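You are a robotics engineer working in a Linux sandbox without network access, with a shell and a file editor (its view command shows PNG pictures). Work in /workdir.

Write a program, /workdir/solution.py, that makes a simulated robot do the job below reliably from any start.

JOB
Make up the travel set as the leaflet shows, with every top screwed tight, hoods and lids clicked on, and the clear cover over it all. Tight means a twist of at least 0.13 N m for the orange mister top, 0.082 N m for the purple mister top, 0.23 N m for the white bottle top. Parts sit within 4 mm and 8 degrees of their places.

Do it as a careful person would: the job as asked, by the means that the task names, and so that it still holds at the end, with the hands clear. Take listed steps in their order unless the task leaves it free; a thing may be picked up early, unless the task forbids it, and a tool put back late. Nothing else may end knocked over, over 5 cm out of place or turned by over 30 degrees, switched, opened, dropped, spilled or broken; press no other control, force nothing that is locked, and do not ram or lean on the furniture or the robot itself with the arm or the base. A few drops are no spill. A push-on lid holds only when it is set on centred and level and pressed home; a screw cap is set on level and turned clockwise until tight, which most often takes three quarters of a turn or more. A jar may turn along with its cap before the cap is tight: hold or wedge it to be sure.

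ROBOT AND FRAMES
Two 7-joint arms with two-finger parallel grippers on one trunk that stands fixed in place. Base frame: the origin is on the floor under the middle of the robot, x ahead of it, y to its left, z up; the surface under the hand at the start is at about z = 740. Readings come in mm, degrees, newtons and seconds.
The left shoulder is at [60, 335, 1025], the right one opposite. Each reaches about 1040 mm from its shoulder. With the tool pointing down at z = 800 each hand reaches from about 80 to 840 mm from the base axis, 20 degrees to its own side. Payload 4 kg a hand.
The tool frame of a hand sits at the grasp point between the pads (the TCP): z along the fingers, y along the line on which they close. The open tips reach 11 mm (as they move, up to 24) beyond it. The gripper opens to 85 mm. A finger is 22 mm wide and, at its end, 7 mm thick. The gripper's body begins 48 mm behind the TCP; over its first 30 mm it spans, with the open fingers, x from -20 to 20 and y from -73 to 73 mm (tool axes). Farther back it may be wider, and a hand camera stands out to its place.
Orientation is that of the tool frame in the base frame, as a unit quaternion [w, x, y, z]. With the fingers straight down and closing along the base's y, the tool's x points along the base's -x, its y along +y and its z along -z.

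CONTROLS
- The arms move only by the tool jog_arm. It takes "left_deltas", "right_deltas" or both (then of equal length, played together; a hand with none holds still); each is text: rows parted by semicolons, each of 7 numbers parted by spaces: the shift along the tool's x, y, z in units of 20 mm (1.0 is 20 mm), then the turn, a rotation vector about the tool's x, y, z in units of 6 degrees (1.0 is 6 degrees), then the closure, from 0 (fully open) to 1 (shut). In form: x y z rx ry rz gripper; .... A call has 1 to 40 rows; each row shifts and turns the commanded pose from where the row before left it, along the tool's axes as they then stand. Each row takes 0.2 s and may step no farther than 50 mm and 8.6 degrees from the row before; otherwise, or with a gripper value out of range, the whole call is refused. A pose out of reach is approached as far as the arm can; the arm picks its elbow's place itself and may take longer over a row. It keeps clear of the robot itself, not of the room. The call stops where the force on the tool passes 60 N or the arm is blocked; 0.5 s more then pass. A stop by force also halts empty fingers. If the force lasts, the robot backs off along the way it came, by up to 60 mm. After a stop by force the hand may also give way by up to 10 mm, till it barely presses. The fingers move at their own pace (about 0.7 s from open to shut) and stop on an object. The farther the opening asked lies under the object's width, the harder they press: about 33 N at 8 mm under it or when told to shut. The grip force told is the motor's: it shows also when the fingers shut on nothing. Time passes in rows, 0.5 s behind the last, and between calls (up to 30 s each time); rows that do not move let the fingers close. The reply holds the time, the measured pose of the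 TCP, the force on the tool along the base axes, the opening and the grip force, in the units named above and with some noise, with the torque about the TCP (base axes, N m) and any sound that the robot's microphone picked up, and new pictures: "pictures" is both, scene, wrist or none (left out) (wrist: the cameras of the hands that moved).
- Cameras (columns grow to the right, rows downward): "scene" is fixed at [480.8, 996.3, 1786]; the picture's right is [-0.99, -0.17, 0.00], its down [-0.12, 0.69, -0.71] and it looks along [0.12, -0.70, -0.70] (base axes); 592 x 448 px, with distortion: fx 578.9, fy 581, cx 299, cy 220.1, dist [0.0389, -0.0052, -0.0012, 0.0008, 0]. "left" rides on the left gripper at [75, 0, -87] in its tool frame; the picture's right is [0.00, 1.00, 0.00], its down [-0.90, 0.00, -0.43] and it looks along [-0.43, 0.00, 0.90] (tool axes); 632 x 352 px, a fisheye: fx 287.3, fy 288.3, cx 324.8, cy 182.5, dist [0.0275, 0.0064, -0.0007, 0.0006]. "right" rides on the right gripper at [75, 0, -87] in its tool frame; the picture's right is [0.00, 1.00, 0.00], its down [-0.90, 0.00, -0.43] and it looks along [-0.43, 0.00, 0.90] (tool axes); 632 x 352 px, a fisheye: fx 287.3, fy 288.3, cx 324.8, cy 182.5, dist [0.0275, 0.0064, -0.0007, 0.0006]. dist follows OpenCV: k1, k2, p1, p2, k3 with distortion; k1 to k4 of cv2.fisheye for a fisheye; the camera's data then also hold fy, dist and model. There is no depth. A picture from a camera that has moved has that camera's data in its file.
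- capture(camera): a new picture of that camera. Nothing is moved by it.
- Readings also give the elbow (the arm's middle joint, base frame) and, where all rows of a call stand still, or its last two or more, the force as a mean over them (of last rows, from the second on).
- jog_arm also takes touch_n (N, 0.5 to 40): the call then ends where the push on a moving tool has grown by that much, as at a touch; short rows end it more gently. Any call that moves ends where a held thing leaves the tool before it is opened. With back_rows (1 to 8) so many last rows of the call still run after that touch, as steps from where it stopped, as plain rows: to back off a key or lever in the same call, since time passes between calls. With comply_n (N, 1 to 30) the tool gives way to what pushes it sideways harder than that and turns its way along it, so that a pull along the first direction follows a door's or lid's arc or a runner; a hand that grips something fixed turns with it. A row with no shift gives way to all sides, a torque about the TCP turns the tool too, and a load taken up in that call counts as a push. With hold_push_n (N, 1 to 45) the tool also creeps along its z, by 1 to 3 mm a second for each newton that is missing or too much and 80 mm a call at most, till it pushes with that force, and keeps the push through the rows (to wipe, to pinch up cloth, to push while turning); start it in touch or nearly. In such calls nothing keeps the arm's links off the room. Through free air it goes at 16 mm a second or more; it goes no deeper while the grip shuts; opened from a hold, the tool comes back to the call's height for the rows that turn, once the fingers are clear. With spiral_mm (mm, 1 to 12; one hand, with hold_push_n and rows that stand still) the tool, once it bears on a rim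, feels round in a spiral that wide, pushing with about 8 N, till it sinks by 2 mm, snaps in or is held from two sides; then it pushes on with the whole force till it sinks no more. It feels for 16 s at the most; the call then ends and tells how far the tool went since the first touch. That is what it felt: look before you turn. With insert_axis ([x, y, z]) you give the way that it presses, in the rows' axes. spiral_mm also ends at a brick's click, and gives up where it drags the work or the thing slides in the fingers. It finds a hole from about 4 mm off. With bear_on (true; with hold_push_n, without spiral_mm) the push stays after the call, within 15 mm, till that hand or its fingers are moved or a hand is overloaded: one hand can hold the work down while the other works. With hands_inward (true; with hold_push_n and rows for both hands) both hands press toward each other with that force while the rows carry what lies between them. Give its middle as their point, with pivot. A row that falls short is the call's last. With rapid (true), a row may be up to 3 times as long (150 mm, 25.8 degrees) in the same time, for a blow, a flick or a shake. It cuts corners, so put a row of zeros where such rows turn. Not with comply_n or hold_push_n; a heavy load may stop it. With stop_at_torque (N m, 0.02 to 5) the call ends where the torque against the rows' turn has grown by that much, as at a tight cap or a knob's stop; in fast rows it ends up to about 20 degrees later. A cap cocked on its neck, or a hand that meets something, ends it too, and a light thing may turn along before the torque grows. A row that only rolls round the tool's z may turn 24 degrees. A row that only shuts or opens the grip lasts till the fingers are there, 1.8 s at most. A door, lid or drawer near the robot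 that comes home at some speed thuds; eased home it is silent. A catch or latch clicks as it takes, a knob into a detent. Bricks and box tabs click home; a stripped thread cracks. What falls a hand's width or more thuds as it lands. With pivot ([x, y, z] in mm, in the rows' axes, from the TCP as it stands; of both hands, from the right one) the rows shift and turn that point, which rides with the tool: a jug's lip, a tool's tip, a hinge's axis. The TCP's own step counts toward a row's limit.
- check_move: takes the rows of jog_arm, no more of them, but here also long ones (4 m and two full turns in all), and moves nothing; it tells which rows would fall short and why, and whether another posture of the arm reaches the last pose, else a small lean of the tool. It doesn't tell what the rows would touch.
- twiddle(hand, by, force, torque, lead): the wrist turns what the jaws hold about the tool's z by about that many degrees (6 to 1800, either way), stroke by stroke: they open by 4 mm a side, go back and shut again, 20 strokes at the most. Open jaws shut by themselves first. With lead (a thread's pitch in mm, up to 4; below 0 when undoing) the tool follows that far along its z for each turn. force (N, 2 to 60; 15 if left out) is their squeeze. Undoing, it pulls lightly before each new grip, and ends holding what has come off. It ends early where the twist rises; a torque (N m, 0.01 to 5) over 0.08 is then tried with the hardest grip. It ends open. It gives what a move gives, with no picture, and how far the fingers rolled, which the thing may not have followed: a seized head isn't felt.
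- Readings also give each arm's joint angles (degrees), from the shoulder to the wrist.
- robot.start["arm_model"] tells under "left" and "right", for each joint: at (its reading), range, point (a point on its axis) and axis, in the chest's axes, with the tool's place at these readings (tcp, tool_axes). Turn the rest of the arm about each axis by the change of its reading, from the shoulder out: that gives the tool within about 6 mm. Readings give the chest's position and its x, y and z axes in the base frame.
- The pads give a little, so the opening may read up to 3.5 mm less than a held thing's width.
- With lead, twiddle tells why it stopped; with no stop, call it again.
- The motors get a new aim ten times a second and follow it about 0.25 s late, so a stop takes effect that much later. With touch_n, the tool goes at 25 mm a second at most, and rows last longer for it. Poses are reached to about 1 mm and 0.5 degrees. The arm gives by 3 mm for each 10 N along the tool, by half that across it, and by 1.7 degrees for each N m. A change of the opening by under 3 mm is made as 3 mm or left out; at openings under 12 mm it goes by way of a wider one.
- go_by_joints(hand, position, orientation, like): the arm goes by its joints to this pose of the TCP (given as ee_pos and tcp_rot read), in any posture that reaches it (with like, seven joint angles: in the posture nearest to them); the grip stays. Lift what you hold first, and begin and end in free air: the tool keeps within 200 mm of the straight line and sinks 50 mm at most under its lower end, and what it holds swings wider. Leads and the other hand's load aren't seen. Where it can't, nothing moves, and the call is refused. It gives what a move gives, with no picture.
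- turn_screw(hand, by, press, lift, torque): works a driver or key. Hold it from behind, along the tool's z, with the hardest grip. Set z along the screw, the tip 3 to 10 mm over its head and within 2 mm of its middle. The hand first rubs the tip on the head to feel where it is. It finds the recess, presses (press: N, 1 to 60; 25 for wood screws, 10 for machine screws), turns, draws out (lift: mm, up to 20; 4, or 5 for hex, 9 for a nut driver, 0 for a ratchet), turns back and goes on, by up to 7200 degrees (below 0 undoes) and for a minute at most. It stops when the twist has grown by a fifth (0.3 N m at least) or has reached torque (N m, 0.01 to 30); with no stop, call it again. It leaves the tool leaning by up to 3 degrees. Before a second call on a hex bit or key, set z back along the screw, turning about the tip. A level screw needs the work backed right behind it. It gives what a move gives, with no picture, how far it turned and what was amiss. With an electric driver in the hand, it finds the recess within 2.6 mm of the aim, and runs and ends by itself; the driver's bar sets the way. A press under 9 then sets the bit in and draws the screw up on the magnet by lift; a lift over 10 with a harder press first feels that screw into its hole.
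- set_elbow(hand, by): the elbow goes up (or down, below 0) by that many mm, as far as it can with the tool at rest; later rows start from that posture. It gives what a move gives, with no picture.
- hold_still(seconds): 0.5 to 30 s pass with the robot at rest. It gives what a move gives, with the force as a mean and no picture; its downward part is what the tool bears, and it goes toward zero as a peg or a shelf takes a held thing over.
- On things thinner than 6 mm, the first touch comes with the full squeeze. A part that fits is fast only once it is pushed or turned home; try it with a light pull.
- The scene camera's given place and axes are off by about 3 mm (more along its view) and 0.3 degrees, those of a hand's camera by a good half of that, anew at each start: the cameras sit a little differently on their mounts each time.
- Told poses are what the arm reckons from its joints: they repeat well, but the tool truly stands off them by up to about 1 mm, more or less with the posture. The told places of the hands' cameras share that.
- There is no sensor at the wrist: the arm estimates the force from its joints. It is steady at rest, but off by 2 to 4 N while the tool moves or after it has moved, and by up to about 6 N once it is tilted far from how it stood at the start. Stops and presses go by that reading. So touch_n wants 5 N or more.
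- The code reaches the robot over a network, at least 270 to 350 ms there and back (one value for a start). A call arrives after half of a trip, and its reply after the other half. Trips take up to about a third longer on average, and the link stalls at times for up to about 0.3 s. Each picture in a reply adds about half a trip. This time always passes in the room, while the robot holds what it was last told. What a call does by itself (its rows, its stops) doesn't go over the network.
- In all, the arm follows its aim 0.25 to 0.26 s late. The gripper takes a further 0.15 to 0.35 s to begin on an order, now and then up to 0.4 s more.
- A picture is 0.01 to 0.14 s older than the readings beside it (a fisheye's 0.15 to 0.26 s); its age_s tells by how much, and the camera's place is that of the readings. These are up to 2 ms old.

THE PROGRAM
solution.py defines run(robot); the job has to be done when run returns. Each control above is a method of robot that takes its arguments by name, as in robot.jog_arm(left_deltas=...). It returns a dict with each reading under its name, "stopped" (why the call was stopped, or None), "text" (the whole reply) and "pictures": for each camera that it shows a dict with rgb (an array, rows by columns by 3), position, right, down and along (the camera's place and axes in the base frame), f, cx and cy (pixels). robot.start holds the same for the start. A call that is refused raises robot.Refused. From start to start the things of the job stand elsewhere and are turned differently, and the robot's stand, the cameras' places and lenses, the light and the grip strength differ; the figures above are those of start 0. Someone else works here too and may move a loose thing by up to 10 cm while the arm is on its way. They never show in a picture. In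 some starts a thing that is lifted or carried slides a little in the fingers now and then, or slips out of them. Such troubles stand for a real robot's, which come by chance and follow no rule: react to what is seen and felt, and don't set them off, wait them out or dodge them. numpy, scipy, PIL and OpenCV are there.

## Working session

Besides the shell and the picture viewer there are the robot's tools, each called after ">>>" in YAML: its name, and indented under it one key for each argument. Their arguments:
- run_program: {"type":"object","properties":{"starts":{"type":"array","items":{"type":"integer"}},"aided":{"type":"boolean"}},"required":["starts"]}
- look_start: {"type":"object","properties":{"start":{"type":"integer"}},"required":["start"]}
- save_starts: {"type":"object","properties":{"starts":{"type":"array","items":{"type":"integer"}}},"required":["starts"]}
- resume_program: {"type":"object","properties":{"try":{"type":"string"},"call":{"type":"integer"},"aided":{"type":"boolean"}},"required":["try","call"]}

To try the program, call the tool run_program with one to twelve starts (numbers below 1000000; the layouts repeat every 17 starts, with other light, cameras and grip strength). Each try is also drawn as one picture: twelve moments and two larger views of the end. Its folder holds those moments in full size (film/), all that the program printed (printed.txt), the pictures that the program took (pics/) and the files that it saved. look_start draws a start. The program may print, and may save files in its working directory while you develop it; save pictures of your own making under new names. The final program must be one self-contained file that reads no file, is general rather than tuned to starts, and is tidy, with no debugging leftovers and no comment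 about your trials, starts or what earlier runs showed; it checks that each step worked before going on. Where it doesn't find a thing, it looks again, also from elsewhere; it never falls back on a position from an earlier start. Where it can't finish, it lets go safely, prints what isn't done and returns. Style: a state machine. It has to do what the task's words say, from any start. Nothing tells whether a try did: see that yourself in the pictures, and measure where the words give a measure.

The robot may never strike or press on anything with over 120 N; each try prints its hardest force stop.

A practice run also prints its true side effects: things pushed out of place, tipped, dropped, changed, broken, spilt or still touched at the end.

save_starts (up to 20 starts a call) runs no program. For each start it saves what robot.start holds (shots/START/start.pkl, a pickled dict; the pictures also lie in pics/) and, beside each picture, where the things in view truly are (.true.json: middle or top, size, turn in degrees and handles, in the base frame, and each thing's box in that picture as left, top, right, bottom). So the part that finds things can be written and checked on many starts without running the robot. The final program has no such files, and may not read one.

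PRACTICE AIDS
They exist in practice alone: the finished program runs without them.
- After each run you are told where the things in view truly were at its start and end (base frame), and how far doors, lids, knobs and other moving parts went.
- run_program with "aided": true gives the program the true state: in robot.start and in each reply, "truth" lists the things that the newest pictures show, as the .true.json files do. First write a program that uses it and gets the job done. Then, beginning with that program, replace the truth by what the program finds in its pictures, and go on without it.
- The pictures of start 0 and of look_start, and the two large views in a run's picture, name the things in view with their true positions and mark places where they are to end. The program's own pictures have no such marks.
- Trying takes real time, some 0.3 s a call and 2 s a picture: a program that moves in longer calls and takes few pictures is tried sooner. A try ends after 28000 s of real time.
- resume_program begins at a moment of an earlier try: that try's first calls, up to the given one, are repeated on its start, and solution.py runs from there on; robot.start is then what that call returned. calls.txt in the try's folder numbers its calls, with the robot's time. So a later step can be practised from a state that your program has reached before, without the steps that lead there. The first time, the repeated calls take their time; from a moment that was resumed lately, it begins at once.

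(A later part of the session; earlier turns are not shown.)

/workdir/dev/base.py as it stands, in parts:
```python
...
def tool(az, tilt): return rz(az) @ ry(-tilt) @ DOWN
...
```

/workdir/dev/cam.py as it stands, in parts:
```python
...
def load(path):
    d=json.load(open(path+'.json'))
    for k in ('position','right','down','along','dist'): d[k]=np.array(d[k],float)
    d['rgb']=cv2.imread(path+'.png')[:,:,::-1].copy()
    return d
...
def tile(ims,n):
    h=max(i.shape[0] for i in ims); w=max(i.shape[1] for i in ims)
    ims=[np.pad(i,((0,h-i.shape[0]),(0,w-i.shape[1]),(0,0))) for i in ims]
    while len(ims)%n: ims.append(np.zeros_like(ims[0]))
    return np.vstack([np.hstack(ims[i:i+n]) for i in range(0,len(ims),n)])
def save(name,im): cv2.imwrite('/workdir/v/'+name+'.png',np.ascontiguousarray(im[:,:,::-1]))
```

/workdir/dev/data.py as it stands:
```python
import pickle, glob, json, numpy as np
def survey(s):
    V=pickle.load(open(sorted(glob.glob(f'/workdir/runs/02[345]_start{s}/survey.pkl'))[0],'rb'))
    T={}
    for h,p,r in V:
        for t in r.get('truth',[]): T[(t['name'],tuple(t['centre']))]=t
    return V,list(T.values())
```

```bash
mkdir -p /workdir/dev/src; cd /workdir/dev/src; cat > a_head.py <<'E'
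"""Makes up the travel set: bottles, tops, hoods, pots, lids and tools go into the case, the cover over them.

Lengths are in mm, angles in degrees, forces in N. A hand's attitude is given by its heading (where the
fingers point, seen from above) and its lean from the vertical. A part keeps the lean at which it was
picked, so that it stays upright.
"""
import math
from dataclasses import dataclass, field

import cv2
import numpy as np
from scipy import ndimage
from scipy.spatial.transform import Rotation

TABLE = 740.0
UP = np.array([0.0, 0.0, 1.0])
HANDS = ('left', 'right')


# ---------------------------------------------------------------------------------------------- geometry

def turn(angle):
    c, s = math.cos(math.radians(angle)), math.sin(math.radians(angle))
    return np.array([[c, -s, 0.0], [s, c, 0.0], [0.0, 0.0, 1.0]])


def attitude(heading, lean):
    """Tool axes, with the camera on the upper, far side of the fingers."""
    c, s = math.cos(math.radians(lean)), math.sin(math.radians(lean))
    return turn(heading) @ np.array([[c, 0.0, s], [0.0, -1.0, 0.0], [s, 0.0, -c]])


def wrap(angle, period=360.0):
    return (angle + period / 2) % period - period / 2


def point(xy, z):
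    return np.array([xy[0], xy[1], z], float)


def apart(a, b):
    return math.hypot(a[0] - b[0], a[1] - b[1])


def circle(radius, height, count=48):
    """Points of a level circle round the z axis, and the tangents at them."""
    a = np.linspace(0, 2 * np.pi, count, endpoint=False)
    c, s = np.cos(a), np.sin(a)
    return np.stack([radius * c, radius * s, np.full(count, float(height))], 1), np.stack([-s, c, 0 * a], 1)


def line(a, b, pitch=3.0):
    """Points along a straight edge, short of its ends, and the tangents at them."""
    a, b = np.array(a, float), np.array(b, float)
    length = np.linalg.norm(b - a)
    t = np.linspace(1.2, length - 1.2, max(2, int(length / pitch)))[:, None] / length
    return a + t * (b - a), np.tile((b - a) / length, (len(t), 1))


def joined(edges):
    return np.vstack([e[0] for e in edges]), np.vstack([e[1] for e in edges])


def rectangle(length, width, height, pitch=3.0):
    corners = [(u * length / 2, v * width / 2, height) for u, v in ((-1, -1), (1, -1), (1, 1), (-1, 1))]
    return joined([line(corners[i - 1], corners[i], pitch) for i in range(4)])


# ----------------------------------------------------------------------------------------------- gripper

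def finger_links(opening):
    """The links of one finger: outline in the tool's (y, z) plane and half width along x."""
    y = opening / 2
    tip = math.sqrt(57.5 ** 2 - (y - 5.7) ** 2) - 33
    swing = math.radians(40) - math.asin((y - 5.7) / 57.5)
    elbow = np.array([30.6 + 31.8 * math.cos(swing - 0.13), -83.5 + 31.8 * math.sin(swing - 0.13)])
    knuckle = np.array([y + 25.5, tip - 51])
    inner = np.array([y + 7.5, tip - 44.5])
    return [
        ([(y, tip), (y + 7.3, tip), (y + 7.3, tip - 38), (y, tip - 38)], 11.0),
        ([(y + 7, tip - 17), (y + 12, tip - 22), (y + 15, tip - 36), (y + 7, tip - 38)], 9.0),
        ([(y + 2, tip - 38), (y + 14, tip - 36), knuckle + (3, 5.5), knuckle + (6, 0), knuckle + (0, -6),
          inner + (-4, -6)], 13.5),
        ([knuckle + (0, 6), knuckle + (6, 2), elbow + (6, 0), elbow + (-6, 0), knuckle + (-6, 0)], 10.0),
        ([inner + (0, 6), inner + (6, 2), (19, -79), (7, -77), inner + (-6, 2)], 19.5),
        ([elbow + (6, 0), (37, -90), (25, -83), elbow + (-4, 5)], 10.0)]


def finger_corners(opening):
    """Corner points, in the tool frame, of each link of both fingers."""
    return [np.array([(x, side * y, z) for y, z in outline for x in (-half, half)])
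            for outline, half in finger_links(opening) for side in (-1, 1)]

E
cat > c_view.py <<'E'

# ------------------------------------------------------------------------------------------------ seeing

class View:
    """A picture of a hand's camera, with the place that it was taken from."""

    def __init__(self, picture, tcp, tool, opening, offset=(0, 0, 0), white=None):
        self.tcp, self.tool, self.opening = tcp, tool, opening
        self.origin = np.asarray(picture['position'], float) + tool @ offset
        self.axes = np.array([picture['right'], picture['down'], picture['along']], float)
        self.focal = np.array([picture['f'], picture.get('fy', picture['f'])], float)
        self.centre = np.array([picture['cx'], picture['cy']], float)
        self.lens = np.asarray(picture['dist'], float)
        self.rgb = cv2.GaussianBlur(picture['rgb'].astype(np.float32), (0, 0), 0.7)
        self.log = np.log(self.rgb + 6)
        self.framed = self._frame_mask()
        self.free = self.framed * (1 - self._finger_mask())
        self.table = self._table_colour(white)

    def project(self, points):
        local = (np.asarray(points) - self.origin) @ self.axes.T
        across = np.hypot(local[..., 0], local[..., 1]) + 1e-9
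        angle = np.minimum(np.arctan2(across, local[..., 2]), 1.5)
        scale = angle * (1 + angle ** 2 * np.polyval(self.lens[::-1], angle ** 2)) / across
        return local[..., :2] * scale[..., None] * self.focal + self.centre

    @staticmethod
    def sample(image, pixels):
        grid = np.asarray(pixels, np.float32)
        grid = grid if grid.ndim == 3 else grid.reshape(1, -1, 2)
        values = cv2.remap(image, grid[..., 0], grid[..., 1], cv2.INTER_LINEAR)
        return values.reshape(np.shape(pixels)[:-1] + image.shape[2:])

    def _frame_mask(self):
        rows, columns = np.indices(self.rgb.shape[:2])
        mask = (np.hypot(columns - self.centre[0], rows - self.centre[1]) < 1.08 * self.focal[0]).astype(np.float32)
        mask[:2] = mask[-2:] = mask[:, :2] = mask[:, -2:] = 0
        return mask

    def _finger_mask(self):
        mask = np.zeros(self.rgb.shape[:2], np.uint8)
        for corners in finger_corners(self.opening):
            between = (corners[:, None] + corners[None]).reshape(-1, 3) / 2
            pixels = self.project(self.tcp + between @ self.tool.T)
            cv2.fillConvexPoly(mask, cv2.convexHull(np.round(pixels).astype(np.int32)), 1)
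        return cv2.dilate(mask, np.ones((7, 7), np.uint8)).astype(np.float32)

    def _table_colour(self, white):
        """Log colour of the bare table top, against which all other colours are judged."""
        x, y = np.meshgrid(np.arange(505, 900, 6.0), np.arange(-460, 560, 6.0))
        pixels = self.project(np.stack([x, y, np.full_like(x, TABLE)], -1))
        colours = self.sample(self.log, pixels)[self.sample(self.free, pixels) > 0.99]
        if len(colours) < 50:
            return np.full(3, 5.0) if white is None else white
        tint = chroma(colours)
        usual = np.median(tint, 0) if white is None else chroma(white)
        for _ in range(3):
            distance = np.linalg.norm(tint - usual, axis=1)
            bare = distance <= max(0.06, np.percentile(distance, 5))
            usual = np.median(tint[bare], 0)
        return np.median(colours[bare], 0)

    def likeness(self, colour):
        """For each pixel, from 0 to 1, how well it matches a colour."""
        tint, spread, darkest, brightest = COLOURS[colour]
        relative = self.log - self.table.astype(np.float32)
        error = chroma(relative) - np.float32(tint)
        length = np.linalg.norm(tint)
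        if length > 0.3:
            along = np.float32(tint) / length
            error = error - 0.5 * (error @ along)[..., None] * along
        light = relative[..., 1]
        beyond = np.maximum(0, np.maximum(darkest - light, light - brightest))
        return np.exp(-0.5 * ((error ** 2).sum(-1) / spread ** 2 + (beyond / 0.15) ** 2)).astype(np.float32)

    def edges(self, points, tangents, reach, mask=None):
        """Offsets (pixels, along the normals) of the picture's edges from a model's, and how clear they are."""
        pixels = self.project(points)
        along = self.project(points + 0.2 * tangents) - pixels
        along /= np.linalg.norm(along, axis=1, keepdims=True) + 1e-9
        normals = along[:, ::-1] * (1, -1)
        steps = np.arange(-reach - 1, reach + 1.01, 0.5)
        probe = pixels[:, None] + steps[None, :, None] * normals[:, None]
        profile = sum(self.sample(self.rgb, probe + k * along[:, None]) for k in (-1, 0, 1)) / 3
        slope = np.linalg.norm(profile[:, 2:] - profile[:, :-2], axis=2)
        steps = steps[1:-1]
        inner = slope[:, 1:-1]
        peaks = inner * ((inner >= slope[:, :-2]) & (inner >= slope[:, 2:]))
        best = np.argmax(peaks * np.exp(-0.5 * (steps[1:-1] / reach) ** 2), axis=1)
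        row = np.arange(len(points))
        before, peak, after = (slope[row, best + k] for k in (0, 1, 2))
        offsets = steps[best + 1] + 0.25 * np.clip((before - after) / (before - 2 * peak + after - 1e-6), -1, 1)
        contrast = peaks[row, best] / (0.04 * profile.mean((1, 2)) + 2.5)
        seen = self.sample(self.free if mask is None else mask, pixels) > 0.99
        return pixels, normals, offsets, seen * contrast ** 2 / (1 + contrast ** 2), seen


def chroma(log_colour):
    return log_colour[..., ::2] - log_colour[..., 1:2]


def fit_edges(views, model, guess, freedom, reaches=(4, 3, 2, 1.5), unmasked=False):
    """Adjusts a model's parameters till its edges lie on those of the pictures.

    model(parameters, view) gives points, their tangents and which of them the view can see. freedom is how far
    each parameter may be expected to lie from the guess. Returns the parameters and the share of the visible
    model that an edge was found for.
    """
    guess, freedom = np.array(guess, float), np.array(freedom, float)
    values, support = guess.copy(), 0.0
    for reach in reaches:
        slopes, offsets, weights, visible = [], [], [], 0
        for view in views:
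            points, tangents, shown = model(values, view)
            pixels, normals, offset, weight, seen = view.edges(points, tangents, reach, view.framed if unmasked else None)
            moved = [view.project(model(values + step, view)[0]) for step in 0.05 * np.eye(len(values))]
            slopes.append(np.stack([((m - pixels) * normals).sum(1) / 0.05 for m in moved], 1))
            offsets.append(offset)
            weights.append(weight * shown)
            visible += (seen * shown).sum()
        slopes, offsets, weights = np.vstack(slopes), np.concatenate(offsets), np.concatenate(weights)
        change = np.zeros(len(values))
        for tolerance in np.geomspace(reach, 0.5, 6):
            trust = weights / (1 + ((offsets - slopes @ change) / tolerance) ** 2) ** 2
            change = np.linalg.solve(slopes.T @ (slopes * trust[:, None]) + np.diag(freedom ** -2),
                                     slopes.T @ (trust * offsets) + (guess - values) / freedom ** 2)
        values = values + change
        support = (weights * (np.abs(offsets - slopes @ change) < 1.0)).sum() / (visible + 4)
    return values, support


def camera_offset(views):
    """How far, in the tool's axes, a camera sits from its told place; judged by the open finger tips."""
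    y, tip = 42.6, 11.0
    edges = [line(a, b, 0.8) for s in (-1, 1) for a, b in (
        ((11, s * y, tip), (11, s * (y + 7.3), tip)), ((11, s * y, tip), (-11, s * y, tip)),
        ((11, s * (y + 7.3), tip), (11, s * (y + 7.3), tip - 14)), ((-11, s * y, tip), (-11, s * y, tip - 20)))]
    points, tangents = joined(edges)

    def model(offset, view):
        return view.tcp + (points - offset) @ view.tool.T, tangents @ view.tool.T, 1.0

    offset, support = fit_edges(views, model, (0, 0, 0), (2, 2, 3), (8, 5, 3, 2), unmasked=True)
    return offset if support > 0.3 else np.zeros(3)

E
cat > b_things.py <<'E'

COLOURS = {}
E
cat > ../lib.py <<'E'
import sys, glob, pickle, json
sys.path.insert(0,'/workdir/dev')
exec(''.join(open(f).read() for f in sorted(glob.glob('/workdir/dev/src/[a-y]_*.py'))))
np.set_printoptions(suppress=True, precision=2, linewidth=200)
from cam import tile, save
from data import survey
def qmat(q): return Rotation.from_quat([q[1], q[2], q[3], q[0]]).as_matrix()
def mkview(h,p,r,offset=(0,0,0),white=None): return View(p,np.array(r[h+'_ee_pos'],float),qmat(r[h+'_tcp_rot']),r[h+'_opening'],np.array(offset,float),white)
def oldview(path,offset=(0,0,0)):
    p,r=pickle.load(open(path,'rb'))
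    h=min(HANDS,key=lambda h:np.linalg.norm(p['position']-r[h+'_ee_pos']))
    return mkview(h,p,r,offset),r
def sviews(s,cal=True):
    V,T=survey(s); out=[]
    for h in ('right','left'):
        vs=[mkview(*v) for v in V if v[0]==h]; o=camera_offset(vs) if cal else np.zeros(3); w=np.median([v.table for v in vs],0)
        out+=[mkview(*v,o,w) for v in V if v[0]==h]
    return out,T
def draw(v,pts=(),box=None,k=3,gain=1.2,cols=((255,0,255),(0,255,255),(255,255,0),(0,255,0))):
    im=np.clip(v.rgb*gain,0,255).astype(np.uint8); x0,y0,x1,y1=box or (0,0,632,352)
    im=np.pad(im,((200,200),(200,200),(0,0)))[y0+200:y1+200,x0+200:x1+200]
    im=cv2.resize(im,None,fx=k,fy=k,interpolation=cv2.INTER_CUBIC)
    for P,c in zip(pts,cols):
        for u in v.project(P): cv2.circle(im,(int((u[0]-x0+.5)*k*16-8),int((u[1]-y0+.5)*k*16-8)),10,c,-1,cv2.LINE_AA,4)
    return im
E
cd /workdir; cat > /tmp/m.py <<'E'
exec(open('/workdir/dev/lib.py').read())
O=[]
for s in range(17):
    V,T=survey(s)
    for h in ('right','left'):
        vs=[mkview(*v) for v in V if v[0]==h]; o=camera_offset(vs); O.append(o)
        print(s,h,o,camera_offset(vs[2:3])-o,camera_offset(vs[3:])-o, end='   ')
    print()
print(np.mean(O,0),np.std(O,0))
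vs,T=sviews(9); v=vs[3]
ims=[]
def ov(v):
    im=np.clip(v.rgb*2,0,255).astype(np.uint8); e=v.free-cv2.erode(v.free,np.ones((2,2))); im[e>0]=(255,0,255); return im
ims.append(ov(v))
for f in ('017_start0/o_aim','021_start0/dr_aim','021_start0/lid0_aim'):
    ims.append(ov(oldview(f'runs/{f}.pkl',O[0 if 'lid' not in f else 1])[0]))
save('a',tile(ims,2))
E
python3 /tmp/m.py
```

```text
0 right [-1.45 -0.88 -2.15] [-0.4   0.26  0.03] [ 0.12 -0.07 -0.16]   0 left [ 0.01 -0.66 -2.24] [ 0.9   0.14 -0.55] [ 0.75 -0.09  0.1 ]   
1 right [ 0.49  1.05 -0.76] [ 0.23 -0.   -0.03] [ 0.19  0.03 -0.06]   1 left [ 0.16  0.19 -0.9 ] [ 0.02 -0.09 -0.03] [ 1.57  0.   -0.1 ]   
2 right [ 0.7   1.5  -2.21] [ 0.05  0.02 -0.09] [ 0.41 -0.35  0.01]   2 left [ 0.26 -0.44 -3.38] [ 0.05 -0.03  0.06] [ 1.2  -0.06  0.06]   
3 right [0.37 0.01 1.88] [ 0.71 -0.    0.05] [ 0.09 -0.03 -0.04]   3 left [-2.53 -0.12  2.89] [ 0.23 -0.32 -0.35] [ 0.36 -0.36 -0.21]   
4 right [-0.82 -0.15 -2.01] [-0.34  0.02 -0.13] [ 0.06 -0.16  0.03]   4 left [-3.02 -1.25  3.47] [-0.02  0.13 -0.07] [ 0.35 -0.07  0.13]   
5 right [ 2.26  0.24 -2.73] [-0.17  0.05  0.2 ] [-0.09 -0.08 -0.09]   5 left [0.93 0.8  3.19] [ 0.11 -0.1  -0.03] [-0.1  -0.05  0.05]   
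6 right [0.35 0.17 0.84] [-0.07  0.07  0.06] [ 0.54 -0.03  0.1 ]   6 left [-1.57 -0.24 -4.61] [-0.05  0.01 -0.22] [-0.    0.13  0.22]   
7 right [ 1.27  1.27 -1.54] [-0.34 -0.22 -0.04] [-0.12  0.15 -0.01]   7 left [-1.47  1.72 -0.24] [1.19 0.18 0.31] [ 0.21 -0.03 -0.15]   
8 right [2.79 0.65 0.45] [-0.13 -0.1  -0.1 ] [-0.06  0.09  0.27]   8 left [ 0.13  1.44 -0.56] [-0.07 -0.21  0.13] [-0.3   0.08  0.16]   
9 right [-2.2   0.91  2.58] [-0.45  0.1   0.04] [ 0.17 -0.27  0.03]   9 left [ 0.71  1.96 -0.43] [-0.01 -0.18  0.09] [-0.42 -0.34 -0.19]   
10 right [0.71 1.97 0.07] [-0.46 -0.14 -0.14] [0.08 0.05 0.22]   10 left [-0.13  1.77  1.24] [-0.77 -0.09 -0.06] [ 2.75 -1.34 -3.91]   
11 right [-0.64 -0.41 -0.73] [-0.13  0.03 -0.07] [ 1.02  0.25 -0.39]   11 left [ 0.69  0.23 -1.86] [-0.06  0.2  -0.03] [ 0.15 -0.2  -0.16]   
12 right [-0.25  0.27  1.01] [0.14 0.   0.04] [ 0.07 -0.15 -0.25]   12 left [-0.79 -1.8  -2.68] [ 0.18  0.01 -0.17] [-0.49  0.09  0.01]   
13 right [ 0.66  1.94 -3.84] [-0.54 -0.04 -0.  ] [-0.18 -0.03 -0.06]   13 left [-0.92  1.48 -1.14] [ 0.08  0.07 -0.05] [ 0.44 -0.2  -0.14]   
14 right [-1.21 -0.21  3.39] [-0.07 -0.    0.07] [ 0.11  0.05 -0.13]   14 left [-0.32 -1.36  3.07] [-0.23  0.11  0.05] [-0.92 -0.05 -0.27]   
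15 right [ 1.16 -1.34 -0.97] [-0.97 -0.2  -0.11] [ 0.35 -0.01 -0.13]   15 left [ 0.57  2.26 -3.7 ] [-0.74  0.13  0.17] [-0.89 -0.23 -0.18]   
16 right [ 1.32 -1.37 -2.78] [-0.75  0.23  0.24] [-0.16 -0.3   0.06]   16 left [ 2.34  0.65 -1.23] [-1.03 -0.02 -0.38] [-0.57 -0.28 -0.04]   
[ 0.02  0.36 -0.55] [1.31 1.11 2.23]
```

View /workdir/v/a.png

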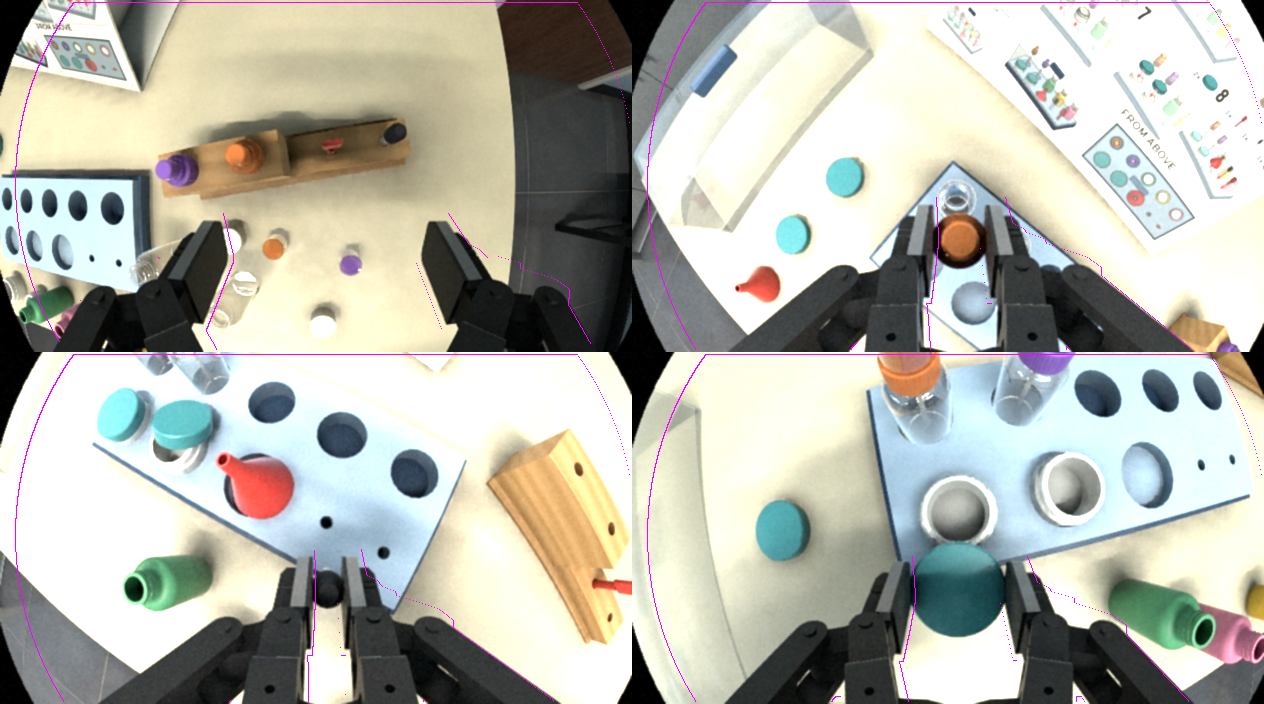

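```bash
cd /workdir; cat > /tmp/m.py <<'E'
exec(open('/workdir/dev/lib.py').read())
ims=[]
for s,i in ((9,3),(15,2),(16,6),(1,7)):
    vs,T=sviews(s); v=vs[i]
    C=np.array([(x,q*y,z) for x in(-11,11) for y in (42.6,49.9) for z in (11,-7.75,-26.5) for q in (-1,1)])
    for box in ((150,205,250,320),(405,205,505,320)):
        im=draw(v,[v.tcp+C@v.tool.T],box,4,1.0); ims.append((255*(im/255.)**.5).astype(np.uint8))
save('a',tile(ims,4))
E
python3 /tmp/m.py
```

```text
(no output)
```

View /workdir/v/a.png

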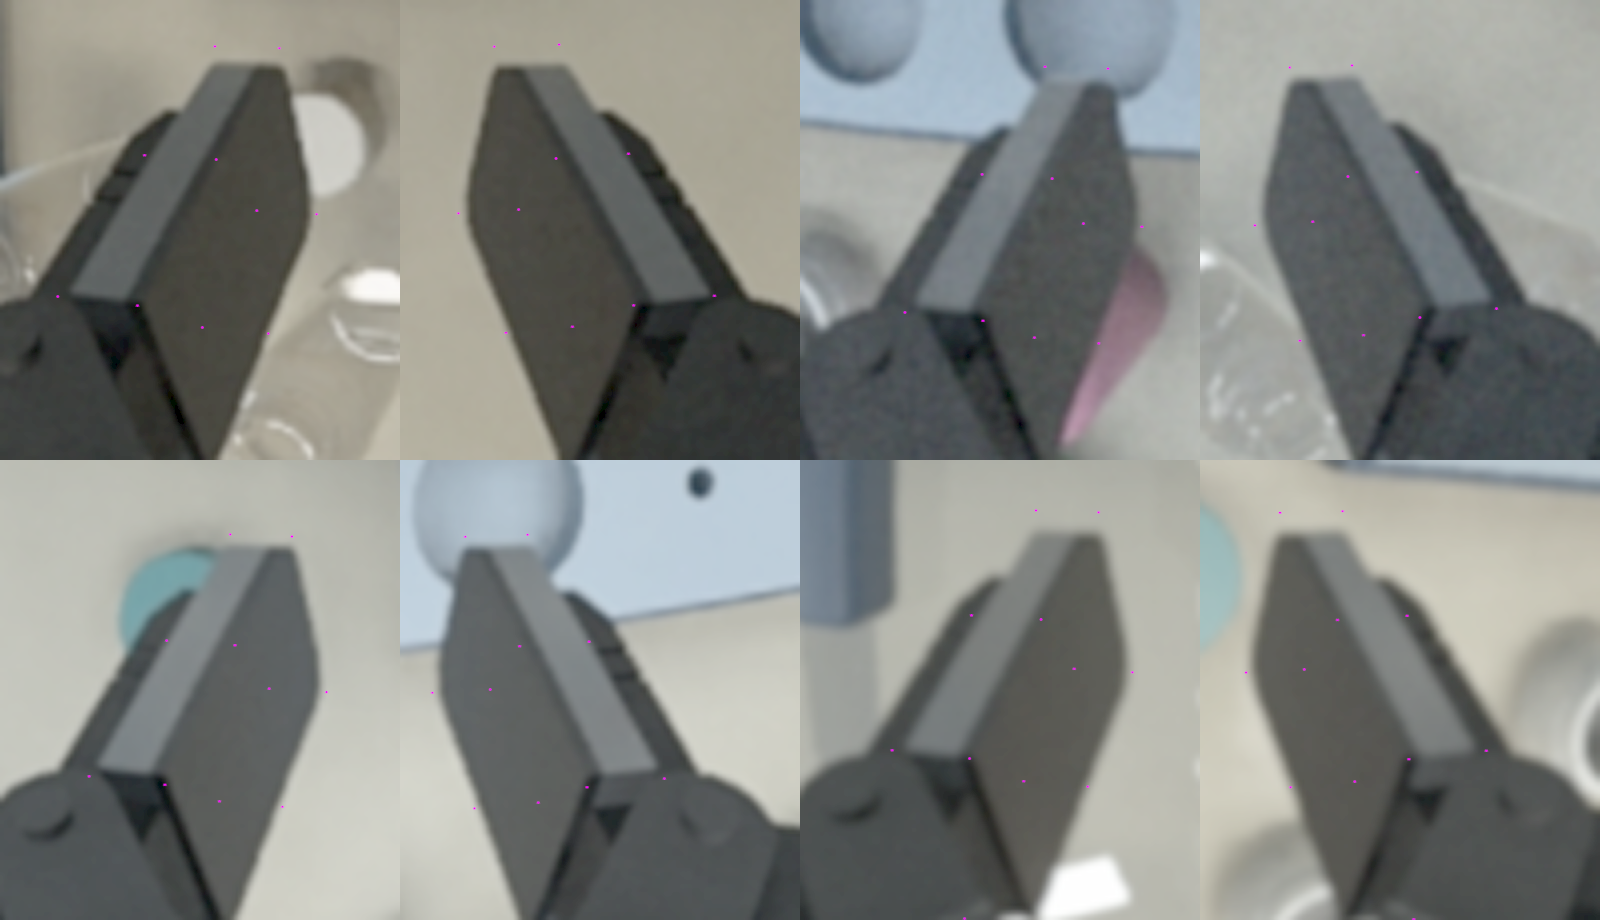

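```bash
cd /workdir; cat > /tmp/m.py <<'E'
exec(open('/workdir/dev/lib.py').read())
VS=[]
for s in range(17):
    V,T=survey(s)
    for h in ('right','left'): VS.append([mkview(*v) for v in V if v[0]==h][2:])
def shape(q):
    z1,z2,y1,xm=q; y=42.6
    return joined([line(a, b, 0.8) for s in (-1, 1) for a, b in (
        ((11, s * y, z1), (11, s * y1, z1)), ((7, s * y, z2), (-7, s * y, z2)),
        ((11, s * y1, 7), (11, s * y1, -3)), ((xm, s * y, 5), (xm, s * y, -14)))])
q=np.array([8.4,10,49.5,-11.]); O=np.zeros((34,3))
for it in range(7):
    P,Tn=shape(q)
    for i,vs in enumerate(VS):
        O[i],sup=fit_edges(vs,lambda o,v:(v.tcp+(P-o)@v.tool.T,Tn@v.tool.T,1.),(0,0,0),(2,2,3),(8,5,3,2),True)
    print(q,O.mean(0),O.std(0))
    O-=O.mean(0)*[1,0,1]
    off={id(v):o for vs,o in zip(VS,O) for v in vs}
    n=len(P)
    def model(qq,v):
        z1,z2,y1,xm=qq; P2=P.copy()
        a=np.isclose(P[:,2],q[0])&(np.abs(Tn[:,1])>.9); P2[a,2]=z1
        a=np.abs(Tn[:,0])>.9; P2[a,2]=z2
        a=(np.abs(Tn[:,2])>.9)&(P[:,0]>0); P2[a,1]=np.sign(P[a,1])*y1
        a=(np.abs(Tn[:,2])>.9)&(P[:,0]<0); P2[a,0]=xm
        return v.tcp+(P2-off[id(v)])@v.tool.T,Tn@v.tool.T,1.
    q,sup=fit_edges([v for vs in VS for v in vs],model,q,(3,3,3,3),(5,3,2),True)
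P,Tn=shape(q); D=[]
for i,vs in enumerate(VS):
    o=[fit_edges([v],lambda o,v:(v.tcp+(P-o)@v.tool.T,Tn@v.tool.T,1.),(0,0,0),(2,2,3),(8,5,3,2),True) for v in vs]; D.append(np.append(o[0][0]-o[1][0],[o[0][1],o[1][1]]))
print(q,sup); D=np.array(D); print(np.abs(D).max(0),np.median(np.abs(D),0),D.min(0)); print(O[:6])
E
python3 /tmp/m.py
```

```text
[  8.4  10.   49.5 -11. ] [-0.09  0.32 -1.52] [1.38 1.1  2.17]
[  8.51  11.59  49.3  -10.63] [-0.03  0.31 -0.04] [1.36 1.1  2.22]
[  8.54  11.66  49.3  -10.55] [-0.    0.31  0.01] [1.36 1.1  2.22]
[  8.52  11.66  49.3  -10.54] [ 0.    0.31 -0.  ] [1.36 1.1  2.22]
[  8.52  11.66  49.3  -10.54] [ 0.    0.31 -0.  ] [1.36 1.1  2.22]
[  8.52  11.66  49.3  -10.54] [ 0.    0.31 -0.  ] [1.36 1.1  2.22]
[  8.51  11.66  49.3  -10.54] [-0.    0.31 -0.  ] [1.36 1.1  2.22]
[  8.51  11.66  49.3  -10.54] 0.9486329201563266
[2.92 1.13 3.82 0.94 0.95] [0.12 0.18 0.16 0.92 0.94] [-2.92 -0.33 -0.63  0.84  0.58]
[[-1.32 -0.78 -1.65]
 [ 0.31 -0.63 -1.96]
 [ 0.83  1.1  -0.25]
 [ 0.74  0.15 -0.33]
 [ 0.65  1.28 -1.65]
 [ 0.76 -0.49 -2.72]]
```

```bash
cd /workdir/dev/src; python3 - <<'E'
s=open('c_view.py').read()
a=s.index("    y, tip = 42.6, 11.0"); b=s.index("    def model(offset, view):")
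s=s[:a]+'''    points, tangents = joined([line(a, b, 0.8) for s in (-1, 1) for a, b in (
        ((11, s * 42.6, 8.5), (11, s * 49.3, 8.5)), ((7, s * 42.6, 11.65), (-7, s * 42.6, 11.65)),
        ((11, s * 49.3, 7), (11, s * 49.3, -3)), ((-10.55, s * 42.6, 5), (-10.55, s * 42.6, -14)))])

'''+s[b:]
open('c_view.py','w').write(s)
E
cd /workdir; cat > /tmp/m.py <<'E'
exec(open('/workdir/dev/lib.py').read())
W=np.array([(-120,31,17),(-60,31,17),(0,31,18.3),(60,31,18.3),(120,31,18.3),(-112,-30.5,21.8),(-46,-30.5,21.8),(22,-30.5,23.3),(80,-30.5,4.6),(125,-30.5,4.6)],float)
PL=np.array([302,126.,0,0])
D=[]
for s in range(17):
    vs,T=sviews(s); t=[t for t in T if t['name']=='travel case'][0]
    for i in (2,6): D.append([vs[i],np.array([*t['centre'][:2],t['yaw'],770.]),np.array([*t['centre'][:2],t['yaw'],770.])])
def local(W,PL):
    r=rectangle(302,126,0); P=r[0]*[PL[0]/302,PL[1]/126,1]+[PL[2],PL[3],0]
    return joined([(P,r[1])]+[(circle(w[2],0,32)[0]+[w[0],w[1],0],circle(1,0,32)[1]) for w in W])
def place(L,q): R=turn(q[2]); return L[0]@R.T+[q[0],q[1],q[3]],L[1]@R.T,1.
for it in range(3):
    L=local(W,PL); sup=[]
    for d in D:
        d[1],u=fit_edges([d[0]],lambda q,v:place(L,q),d[1],(5,5,3,3)); sup.append(u)
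    E=np.array([d[1]-d[2] for d in D]); print('err',E.mean(0),E.std(0),min(sup), 'R-L',(E[::2]-E[1::2]).std(0))
    pose={id(d[0]):d[1] for d in D}
    q,u=fit_edges([d[0] for d in D],lambda q,v:place(local(q[:30].reshape(10,3),q[30:]),pose[id(v)]),np.append(W,PL),[3]*34,(3,2))
    W=q[:30].reshape(10,3); PL=q[30:]; print(u,PL)
print(W)
E
time python3 /tmp/m.py
```

```text
err [ 1.18  0.15  0.2  -0.55] [0.8  0.85 0.27 0.63] 0.881926474763299 R-L [0.77 0.66 0.16 0.94]
0.9632059608256647 [301.98 126.01   0.06   0.03]
err [ 1.18  0.17  0.18 -0.55] [0.79 0.84 0.27 0.66] 0.9406884849378216 R-L [0.75 0.64 0.15 0.96]
0.9633300456677916 [301.96 126.03   0.07   0.03]
err [ 1.18  0.17  0.17 -0.55] [0.79 0.85 0.27 0.67] 0.9406782451428866 R-L [0.75 0.64 0.15 0.96]
0.9632286793091988 [301.96 126.03   0.08   0.03]
[[-120.11   31.09   16.67]
 [ -60.13   31.11   16.68]
 [  -0.1    31.09   18.13]
 [  59.9    31.08   18.14]
 [ 119.91   31.09   18.12]
 [-111.98  -30.89   21.77]
 [ -46.06  -30.89   21.79]
 [  21.89  -30.88   23.3 ]
 [  79.82  -30.97    3.95]
 [ 124.79  -30.98    3.93]]
real	0m7.006s
user	0m7.569s
sys	0m0.279s
```

```bash
cd /workdir/dev/src; sed -i "s/self.centre = np.array(\[picture\['cx'\], picture\['cy'\]\], float)/self.centre = np.array([picture['cx'], picture['cy']], float) - 0.5/" c_view.py; cd /workdir; cat > /tmp/m.py <<'E'
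exec(open('/workdir/dev/lib.py').read())
W=np.array([(-120,31,16.7),(-60,31,16.7),(0,31,18.15),(60,31,18.15),(120,31,18.15),(-112,-31,21.8),(-46,-31,21.8),(22,-31,23.3),(80,-31,3.95),(125,-31,3.95)],float)
L=joined([rectangle(302,126,0)]+[(circle(w[2],0,32)[0]+[w[0],w[1],0],circle(1,0,32)[1]) for w in W])
def place(L,q): R=turn(q[2]); return L[0]@R.T+[q[0],q[1],q[3]],L[1]@R.T,1.
for cal in (False,True):
    E=[];O=[]
    for s in range(17):
        vs,T=sviews(s,cal); t=[t for t in T if t['name']=='travel case'][0]; q0=np.array([*t['centre'][:2],t['yaw'],770.])
        V,_=survey(s)
        for i in (2,6):
            q,u=fit_edges([vs[i]],lambda q,v:place(L,q),q0,(5,5,3,3),(6,4,3,2)); E.append(q-q0); O.append(vs[i].tool.T@(vs[i].origin-V[i][1]['position']))
    E=np.array(E); print(cal,E.mean(0),E.std(0),'R',E[::2].mean(0),'L',E[1::2].mean(0),'off',np.mean(O,0))
E
time python3 /tmp/m.py
```

```text
False [ 0.72  0.04  0.17 -0.67] [1.43 1.48 0.27 2.46] R [ 0.46 -0.46  0.16 -1.14] L [ 0.98  0.55  0.18 -0.21] off [0. 0. 0.]
True [ 0.92 -0.06  0.17 -0.7 ] [0.79 0.82 0.27 0.72] R [ 0.93 -0.55  0.16 -1.03] L [ 0.92  0.44  0.18 -0.37] off [0.17 0.09 0.11]
real	0m4.369s
user	0m4.318s
sys	0m0.252s
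```

```bash
cd /workdir/dev/src; python3 - <<'E'
s=open('c_view.py').read()
a=s.index("    points, tangents = joined([line(a, b, 0.8)"); b=s.index("    def model(offset, view):")
s=s[:a]+'''    points, tangents = joined([line(a, b, 0.8) for s in (-1, 1) for a, b in (
        ((10.65, s * 42.6, 7.6), (10.65, s * 49.3, 7.6)), ((7, s * 42.6, 10.75), (-7, s * 42.6, 10.75)),
        ((10.65, s * 49.3, 6), (10.65, s * 49.3, -4)), ((-10.9, s * 42.6, 4), (-10.9, s * 42.6, -15)))])

'''+s[b:]
open('c_view.py','w').write(s)
E
cd /workdir; cat > /tmp/m.py <<'E'
exec(open('/workdir/dev/lib.py').read())
# ring spectra about each part's axis, from the survey pictures
K={'yellow squeeze bottle':(740,[(8,86),(10,86)],(0,95),22),'mister bottle':(740,[(7.3,90),(9.3,90)],(0,100),22),'cream pot':(740,[(16.8,30),(19.3,30)],(-5,40),26),
 'travel funnel':(740,[(23,2)],(-5,62),27),'purple mister top':(818,[(7,38),(12,15),(12,0)],(-5,45),16),'purple mister hood':(740,[(11,24)],(-5,32),15),'dropper':(746,[(7,80),(7,57)],(40,95),12)}
acc={k:[] for k in K}
for s in range(17):
    vs,T=sviews(s)
    for t in T:
        if t['name'] not in K: continue
        z0,rings,(h0,h1),rm=K[t['name']]; c=np.array(t['centre'][:2])
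        L=joined([circle(r,h+z0,32) for r,h in rings])
        for v in vs:
            if apart(v.origin,c)>200: continue
            if v.sample(v.free,v.project(np.array([[*c,z0],[*c,z0+h1-8]]))).min()<1: continue
            q,u=fit_edges([v],lambda q,v:(L[0]+[q[0],q[1],0],L[1],1.),c,(1.5,1.5),(3,2))
            r,h=np.meshgrid(np.arange(1,rm,.25),np.arange(h1,h0,-.25)); out=0
            a=np.linspace(0,2*np.pi,36,endpoint=False)
            P=np.stack([q[0]+r[...,None]*np.cos(a),q[1]+r[...,None]*np.sin(a),z0+h[...,None]+0*a],-1)
            I=v.sample(v.rgb,v.project(P).reshape(r.shape[0],-1,2)).reshape(*r.shape,36,3)
            g=np.linalg.norm(np.gradient(I,axis=1),axis=-1); g=g/(g+3)
            acc[t['name']].append(g.mean(-1))
ims=[]
for k,a in acc.items():
    z0,rings,(h0,h1),rm=K[k]; m=np.mean(a,0); m=(m/m.max())**2
    im=cv2.applyColorMap((cv2.resize(m,None,fx=2.5,fy=2)*255).astype(np.uint8),cv2.COLORMAP_TURBO)[:,:,::-1].copy()
    pk=(m==ndimage.maximum_filter(m,(15,5)))&(m>.35)
    print(k,len(a),[(1+x*.25,h1-y*.25,round(float(m[y,x]),2)) for y,x in np.argwhere(pk).tolist()])
    ims.append(im)
save('a',tile(ims,7))
E
time python3 /tmp/m.py
```

```text
yellow squeeze bottle 29 [(7.0, 86.0, 1.0), (9.75, 68.25, 0.43), (17.5, 65.25, 0.42)]
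mister bottle 90 [(2.5, 100.0, 0.43), (9.5, 90.0, 1.0), (11.75, 83.75, 0.69), (12.25, 76.25, 0.67), (8.25, 74.5, 0.46), (13.75, 74.0, 0.76), (1.0, 70.5, 0.37), (16.25, 69.0, 0.79), (8.25, 63.75, 0.43), (6.0, 60.25, 0.46), (4.5, 57.25, 0.49), (15.5, 56.25, 0.51), (17.0, 53.5, 0.48), (15.25, 52.75, 0.51), (1.0, 52.5, 0.53), (16.75, 49.75, 0.49), (14.75, 42.5, 0.55), (16.5, 32.25, 0.53), (16.25, 27.25, 0.54), (16.25, 24.25, 0.53), (14.25, 3.0, 0.74), (13.5, 0.25, 0.78)]
cream pot 78 [(16.25, 30.25, 1.0), (19.5, 30.0, 0.74), (21.25, 20.5, 0.47)]
travel funnel 43 [(1.0, 59.5, 0.65), (3.0, 55.0, 1.0), (23.25, 3.0, 0.6)]
purple mister top 34 [(6.75, 36.25, 1.0), (10.25, 29.25, 0.44), (10.5, 26.5, 0.45), (1.0, 26.0, 0.42), (11.25, 20.25, 0.5), (12.25, 16.25, 0.7), (8.0, 15.25, 0.35), (12.75, 2.5, 0.53)]
purple mister hood 33 [(10.75, 24.0, 1.0), (8.25, 7.25, 0.36), (10.0, -2.25, 0.39)]
dropper 17 [(7.5, 76.0, 1.0)]
real	0m23.054s
user	0m22.802s
sys	0m1.206s
```

```bash
cd /workdir/dev/src; cat > b_things.py <<'E'

# ------------------------------------------------------------------------------------------------ things

# Log red/green and blue/green against the table, the spread of these, and the range of log brightness.
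COLOURS = {
    'green': ((-0.45, -0.18), 0.09, -1.3, 0.4), 'yellow': ((0.17, -0.60), 0.09, -1.0, 0.5),
    'pink': ((0.48, 0.29), 0.09, -1.4, 0.3), 'orange': ((0.52, -0.45), 0.09, -1.5, 0.1),
    'purple': ((0.31, 0.68), 0.11, -1.7, 0.1), 'red': ((0.90, -0.04), 0.13, -1.9, -0.2),
    'teal': ((-0.56, 0.11), 0.10, -1.2, 0.4), 'white': ((0.01, 0.09), 0.045, -0.9, 0.8),
    'clear': ((0.04, 0.01), 0.07, -0.6, 0.6), 'black': ((-0.02, 0.15), 0.13, -3.0, -1.0),
    'wood': ((0.25, -0.26), 0.08, -1.3, 0.1), 'plate': ((-0.12, 0.20), 0.05, -0.5, 0.5),
    'navy': ((-0.24, 0.37), 0.08, -1.5, -0.3)}


@dataclass(frozen=True)
class Kind:
    """An upright, round thing. Heights count from its foot."""
    name: str
    colour: str
    profile: tuple
    rings: tuple
    foot: float = TABLE

    @property
    def height(self):
        return self.profile[-1][1]

    @property
    def radius(self):
        return max(r for r, _ in self.profile)

    def radius_at(self, height):
        radii, heights = zip(*self.profile)
        return np.interp(height, heights, radii)


def squeeze_bottle(colour):
    return Kind(colour + ' bottle', colour, ((18, 0), (18, 63), (10, 70), (10, 86)), ((7, 86), (17.7, 64)))


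def mister_top(colour):
    return Kind(colour + ' mister top', colour, ((12, 0), (12, 16), (8.5, 17), (8.5, 22), (7, 23), (7, 38)),
                ((6.8, 37), (12.1, 16)), 818.0)


def hood(colour):
    return Kind(colour + ' hood', colour, ((11, 0), (11, 24)), ((10.8, 24),))


MISTER = Kind('mister bottle', 'clear', ((16.5, 0), (16.5, 68), (9.5, 75), (9.5, 90)),
              ((9.5, 90), (16.3, 68), (15.5, 1)))
GREEN, YELLOW, PINK = (squeeze_bottle(colour) for colour in ('green', 'yellow', 'pink'))
ORANGE_TOP, PURPLE_TOP = mister_top('orange'), mister_top('purple')
ORANGE_HOOD, PURPLE_HOOD = hood('orange'), hood('purple')
CAP = Kind('white bottle top', 'white', ((13.5, 0), (13.5, 22)), ((13.2, 22),))
POT = Kind('cream pot', 'white', ((21.3, 0), (21.3, 21), (19.5, 22), (19.5, 30)), ((16.25, 30), (19.5, 30)))
LID = Kind('pot lid', 'teal', ((22.8, 0), (22.8, 12)), ((22.8, 11.5),))
FUNNEL = Kind('funnel', 'red', ((23, 0), (23, 3), (5.7, 35), (4.8, 54)), ((23.1, 2), (3, 54.5)))
DROPPER = Kind('dropper', 'black', ((4, 0), (4, 50), (7, 56), (7, 80), (4, 85)), ((7.1, 77),), 746.0)
SPATULA = Kind('spatula', 'red', ((4, 0), (4, 47), (8, 48), (8, 78)), (), 746.0)

E
cat > d_find.py <<'E'

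class Chart:
    """A grid over part of the table, onto which pictures are laid out at a chosen height."""

    def __init__(self, low, high, pitch):
        self.pitch = pitch
        self.x, self.y = np.meshgrid(np.arange(low[0], high[0], pitch), np.arange(low[1], high[1], pitch))

    @classmethod
    def around(cls, xy, reach, pitch):
        return cls(np.subtract(xy[:2], reach), np.add(xy[:2], reach), pitch)

    def pixels(self, view, z):
        return view.project(np.stack([self.x, self.y, np.full_like(self.x, z)], -1))

    def offsets(self, reach):
        steps = np.arange(-math.ceil(reach / self.pitch), math.ceil(reach / self.pitch) + 1) * self.pitch
        return np.meshgrid(steps, steps)

    @staticmethod
    def average(values, free, kernel):
        """Mean of the visible values under a kernel at each place, and the share of the kernel that is visible."""
        kernel = (kernel / kernel.sum()).astype(np.float32)
        seen = cv2.filter2D(free, -1, kernel, borderType=cv2.BORDER_CONSTANT)
        return cv2.filter2D(values * free, -1, kernel, borderType=cv2.BORDER_CONSTANT) / (seen + 0.05), seen

    def disc(self, view, likeness, radius, z):
        pixels = self.pixels(view, z)
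        return self.average(view.sample(likeness, pixels), view.sample(view.free, pixels),
                            np.hypot(*self.offsets(radius)) <= max(radius, self.pitch))

    def ring(self, view, radius, z):
        """How well the edges round each place follow a circle (-1 to 1), and the share of it that is visible."""
        pixels = self.pixels(view, z)
        image, free = view.sample(view.log, pixels), view.sample(view.free, pixels)
        gx, gy = (cv2.Sobel(image, -1, a, 1 - a, scale=0.125 / self.pitch) for a in (1, 0))
        energy = (gx * gx + gy * gy).sum(2) + 0.04 ** 2
        dx, dy = self.offsets(radius + 2 * self.pitch)
        band = np.exp(-0.5 * ((np.hypot(dx, dy) - radius) / (0.6 * self.pitch)) ** 2)
        band, angle = (band / band.sum()).astype(np.float32), 2 * np.arctan2(dy, dx).astype(np.float32)
        fit = (cv2.filter2D((gx * gx - gy * gy).sum(2) / energy * free, -1, band * np.cos(angle))
               + cv2.filter2D(2 * (gx * gy).sum(2) / energy * free, -1, band * np.sin(angle)))
        seen = cv2.filter2D(free, -1, band, borderType=cv2.BORDER_CONSTANT)
        return fit / (seen + 0.05), seen

    def weight(self, view, z):
        """Views from close above count most."""
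        drop = max(view.origin[2] - z, 1.0)
        return (drop ** 2 / (drop ** 2 + (self.x - view.origin[0]) ** 2 + (self.y - view.origin[1]) ** 2)) ** 3

    def peaks(self, score, count, spacing):
        score, found = score.copy(), []
        for _ in range(count):
            index = np.unravel_index(np.argmax(score), score.shape)
            found.append((np.array([self.x[index], self.y[index]]), float(score[index])))
            score[np.hypot(self.x - self.x[index], self.y - self.y[index]) < spacing] = -1
        return found


def evidence(views, chart, kind, foot):
    """For each place of a chart, how much the views speak for such a thing standing there (0 to 1)."""
    total, weights = 0.0, 0.0
    levels = np.array((0.7, 0.8, 0.9) if kind in (DROPPER, SPATULA) else (0.15, 0.45, 0.7)) * kind.height
    for view in views:
        weight = chart.weight(view, foot + kind.height)
        if weight.max() < 0.05:
            continue
        likeness = view.likeness(kind.colour)
        discs = [chart.disc(view, likeness, (0.3 if kind is SPATULA else 0.85) * kind.radius_at(h), foot + h)
                 for h in levels]
        rings = [chart.ring(view, r, foot + h) for r, h in kind.rings]
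        colour = np.mean([value for value, _ in discs], 0)
        shape = np.maximum(0, np.mean([value for value, _ in rings], 0)) if rings else colour
        weight = weight * np.mean([seen for _, seen in discs + rings], 0) ** 3
        total = total + weight * colour * shape
        weights = weights + weight
    return total / (weights + 0.1) + 0 * chart.x

E
cd /workdir; cat > /tmp/m.py <<'E'
exec(open('/workdir/dev/lib.py').read())
import time
NAMES={MISTER:'mister bottle',GREEN:'green sq',YELLOW:'yellow sq',PINK:'pink sq',ORANGE_TOP:'orange mister top',PURPLE_TOP:'purple mister top',ORANGE_HOOD:'orange mister hood',PURPLE_HOOD:'purple mister hood',CAP:None,POT:'cream pot',LID:None,FUNNEL:'funnel',DROPPER:'dropper',SPATULA:'spatula'}
N={MISTER:2,CAP:3,POT:2,LID:2}
ch=Chart((490,-480),(920,420),2.0)
R={k:[] for k in NAMES}
for s in range(17):
    vs,T=sviews(s); t0=time.time()
    for k,n in NAMES.items():
        e=evidence(vs,ch,k,k.foot); c=N.get(k,1); pk=ch.peaks(e,c+1,2*k.radius+5)
        tr=[t['centre'] for t in T if n and n in t['name']]
        err=max([min(apart(p,q) for q in tr) for p,_ in pk[:c]]) if tr else 0
        R[k].append((pk[c-1][1],pk[c][1],err,*pk[c][0]))
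print(time.time()-t0)
for k,r in R.items():
    r=np.array(r); i=np.argmax(r[:,1]/r[:,0]); print('%-18s true min %.2f med %.2f  false max %.2f  worst ratio s%d'%(k.name,r[:,0].min(),np.median(r[:,0]),r[:,1].max(),i),r[i],'err max %.1f'%r[:,2].max())
E
time python3 /tmp/m.py
```

```text
7.167827129364014
mister bottle      true min 0.13 med 0.16  false max 0.17  worst ratio s16 [   0.15    0.15    1.41  556.   -288.  ] err max 117.5
green bottle       true min 0.39 med 0.51  false max 0.02  worst ratio s11 [  0.53   0.02   1.   602.    26.  ] err max 2.2
yellow bottle      true min 0.32 med 0.43  false max 0.02  worst ratio s13 [   0.32    0.02    2.24  770.   -374.  ] err max 2.2
pink bottle        true min 0.37 med 0.46  false max 0.01  worst ratio s13 [  0.44   0.01   1.   566.    -2.  ] err max 2.2
orange mister top  true min 0.23 med 0.28  false max 0.23  worst ratio s8 [   0.25    0.22    2.    682.   -312.  ] err max 2.0
purple mister top  true min 0.22 med 0.35  false max 0.27  worst ratio s8 [   0.22    0.2   238.35  830.   -198.  ] err max 238.3
orange hood        true min 0.25 med 0.31  false max 0.21  worst ratio s3 [   0.25    0.18    2.24  828.   -242.  ] err max 2.2
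purple hood        true min 0.32 med 0.40  false max 0.20  worst ratio s11 [   0.37    0.2     1.41  770.   -216.  ] err max 2.2
white bottle top   true min 0.22 med 0.29  false max 0.30  worst ratio s7 [  0.31   0.3    0.   530.   190.  ] err max 0.0
cream pot          true min 0.24 med 0.32  false max 0.11  worst ratio s9 [   0.24    0.1     1.41  660.   -234.  ] err max 2.8
pot lid            true min 0.46 med 0.51  false max 0.05  worst ratio s12 [  0.5    0.05   0.   908.    86.  ] err max 0.0
funnel             true min 0.40 med 0.50  false max 0.08  worst ratio s5 [   0.54    0.08    1.    746.   -340.  ] err max 2.2
dropper            true min 0.35 med 0.48  false max 0.31  worst ratio s11 [  0.54   0.31   2.24 576.   134.  ] err max 3.6
spatula            true min 0.50 med 0.63  false max 0.67  worst ratio s4 [  0.67   0.67   1.   538.   296.  ] err max 689.6
real	2m6.823s
user	2m6.818s
sys	0m0.172s
```

```bash
cd /workdir; cat > /tmp/m.py <<'E'
exec(open('/workdir/dev/lib.py').read())
from cam import grid
def ortho(v,o,ex,ey,w,h,res):
    u=(np.arange(int(w/res))+.5)*res-w/2; t=(np.arange(int(h/res))+.5)*res-h/2
    return v.sample(v.rgb,v.project(np.array(o,float)+u[None,:,None]*np.array(ex,float)+t[:,None,None]*np.array(ey,float)))
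A={k:[] for k in (818,768,740,872)}; side=[]; hs=[]
for s in range(17):
    vs,T=sviews(s); g=lambda n:[t for t in T if n in t['name']][-1]
    p,d=np.array(g('purple mister top')['centre']),np.array(g('dropper')['centre']); c=(p+d)/2; e=(d-p)*[1,1,0]; e/=np.linalg.norm(e); f=np.array([e[1],-e[0],0])
    for i in (2,3):
        for z in (818,768,740): A[z].append(ortho(vs[i],[*c[:2],z],e,f,260,80,.4))
    cv=g('cover'); R=turn(cv['yaw']); A[872].append(ortho(vs[7],[*cv['centre'][:2],872],R[:,0],-R[:,1],104,32,.16))
    if s>8: side.append(ortho(vs[0],np.array([*c[:2],790])+f*16,e,(0,0,-1),260,120,.4))
ims=[grid(np.clip(np.median(A[z],0)*1.3,0,255).astype(np.uint8),.4 if z!=872 else .16) for z in A]
save('a',tile(ims,2))
E
python3 /tmp/m.py
```

```text
(no output)
```

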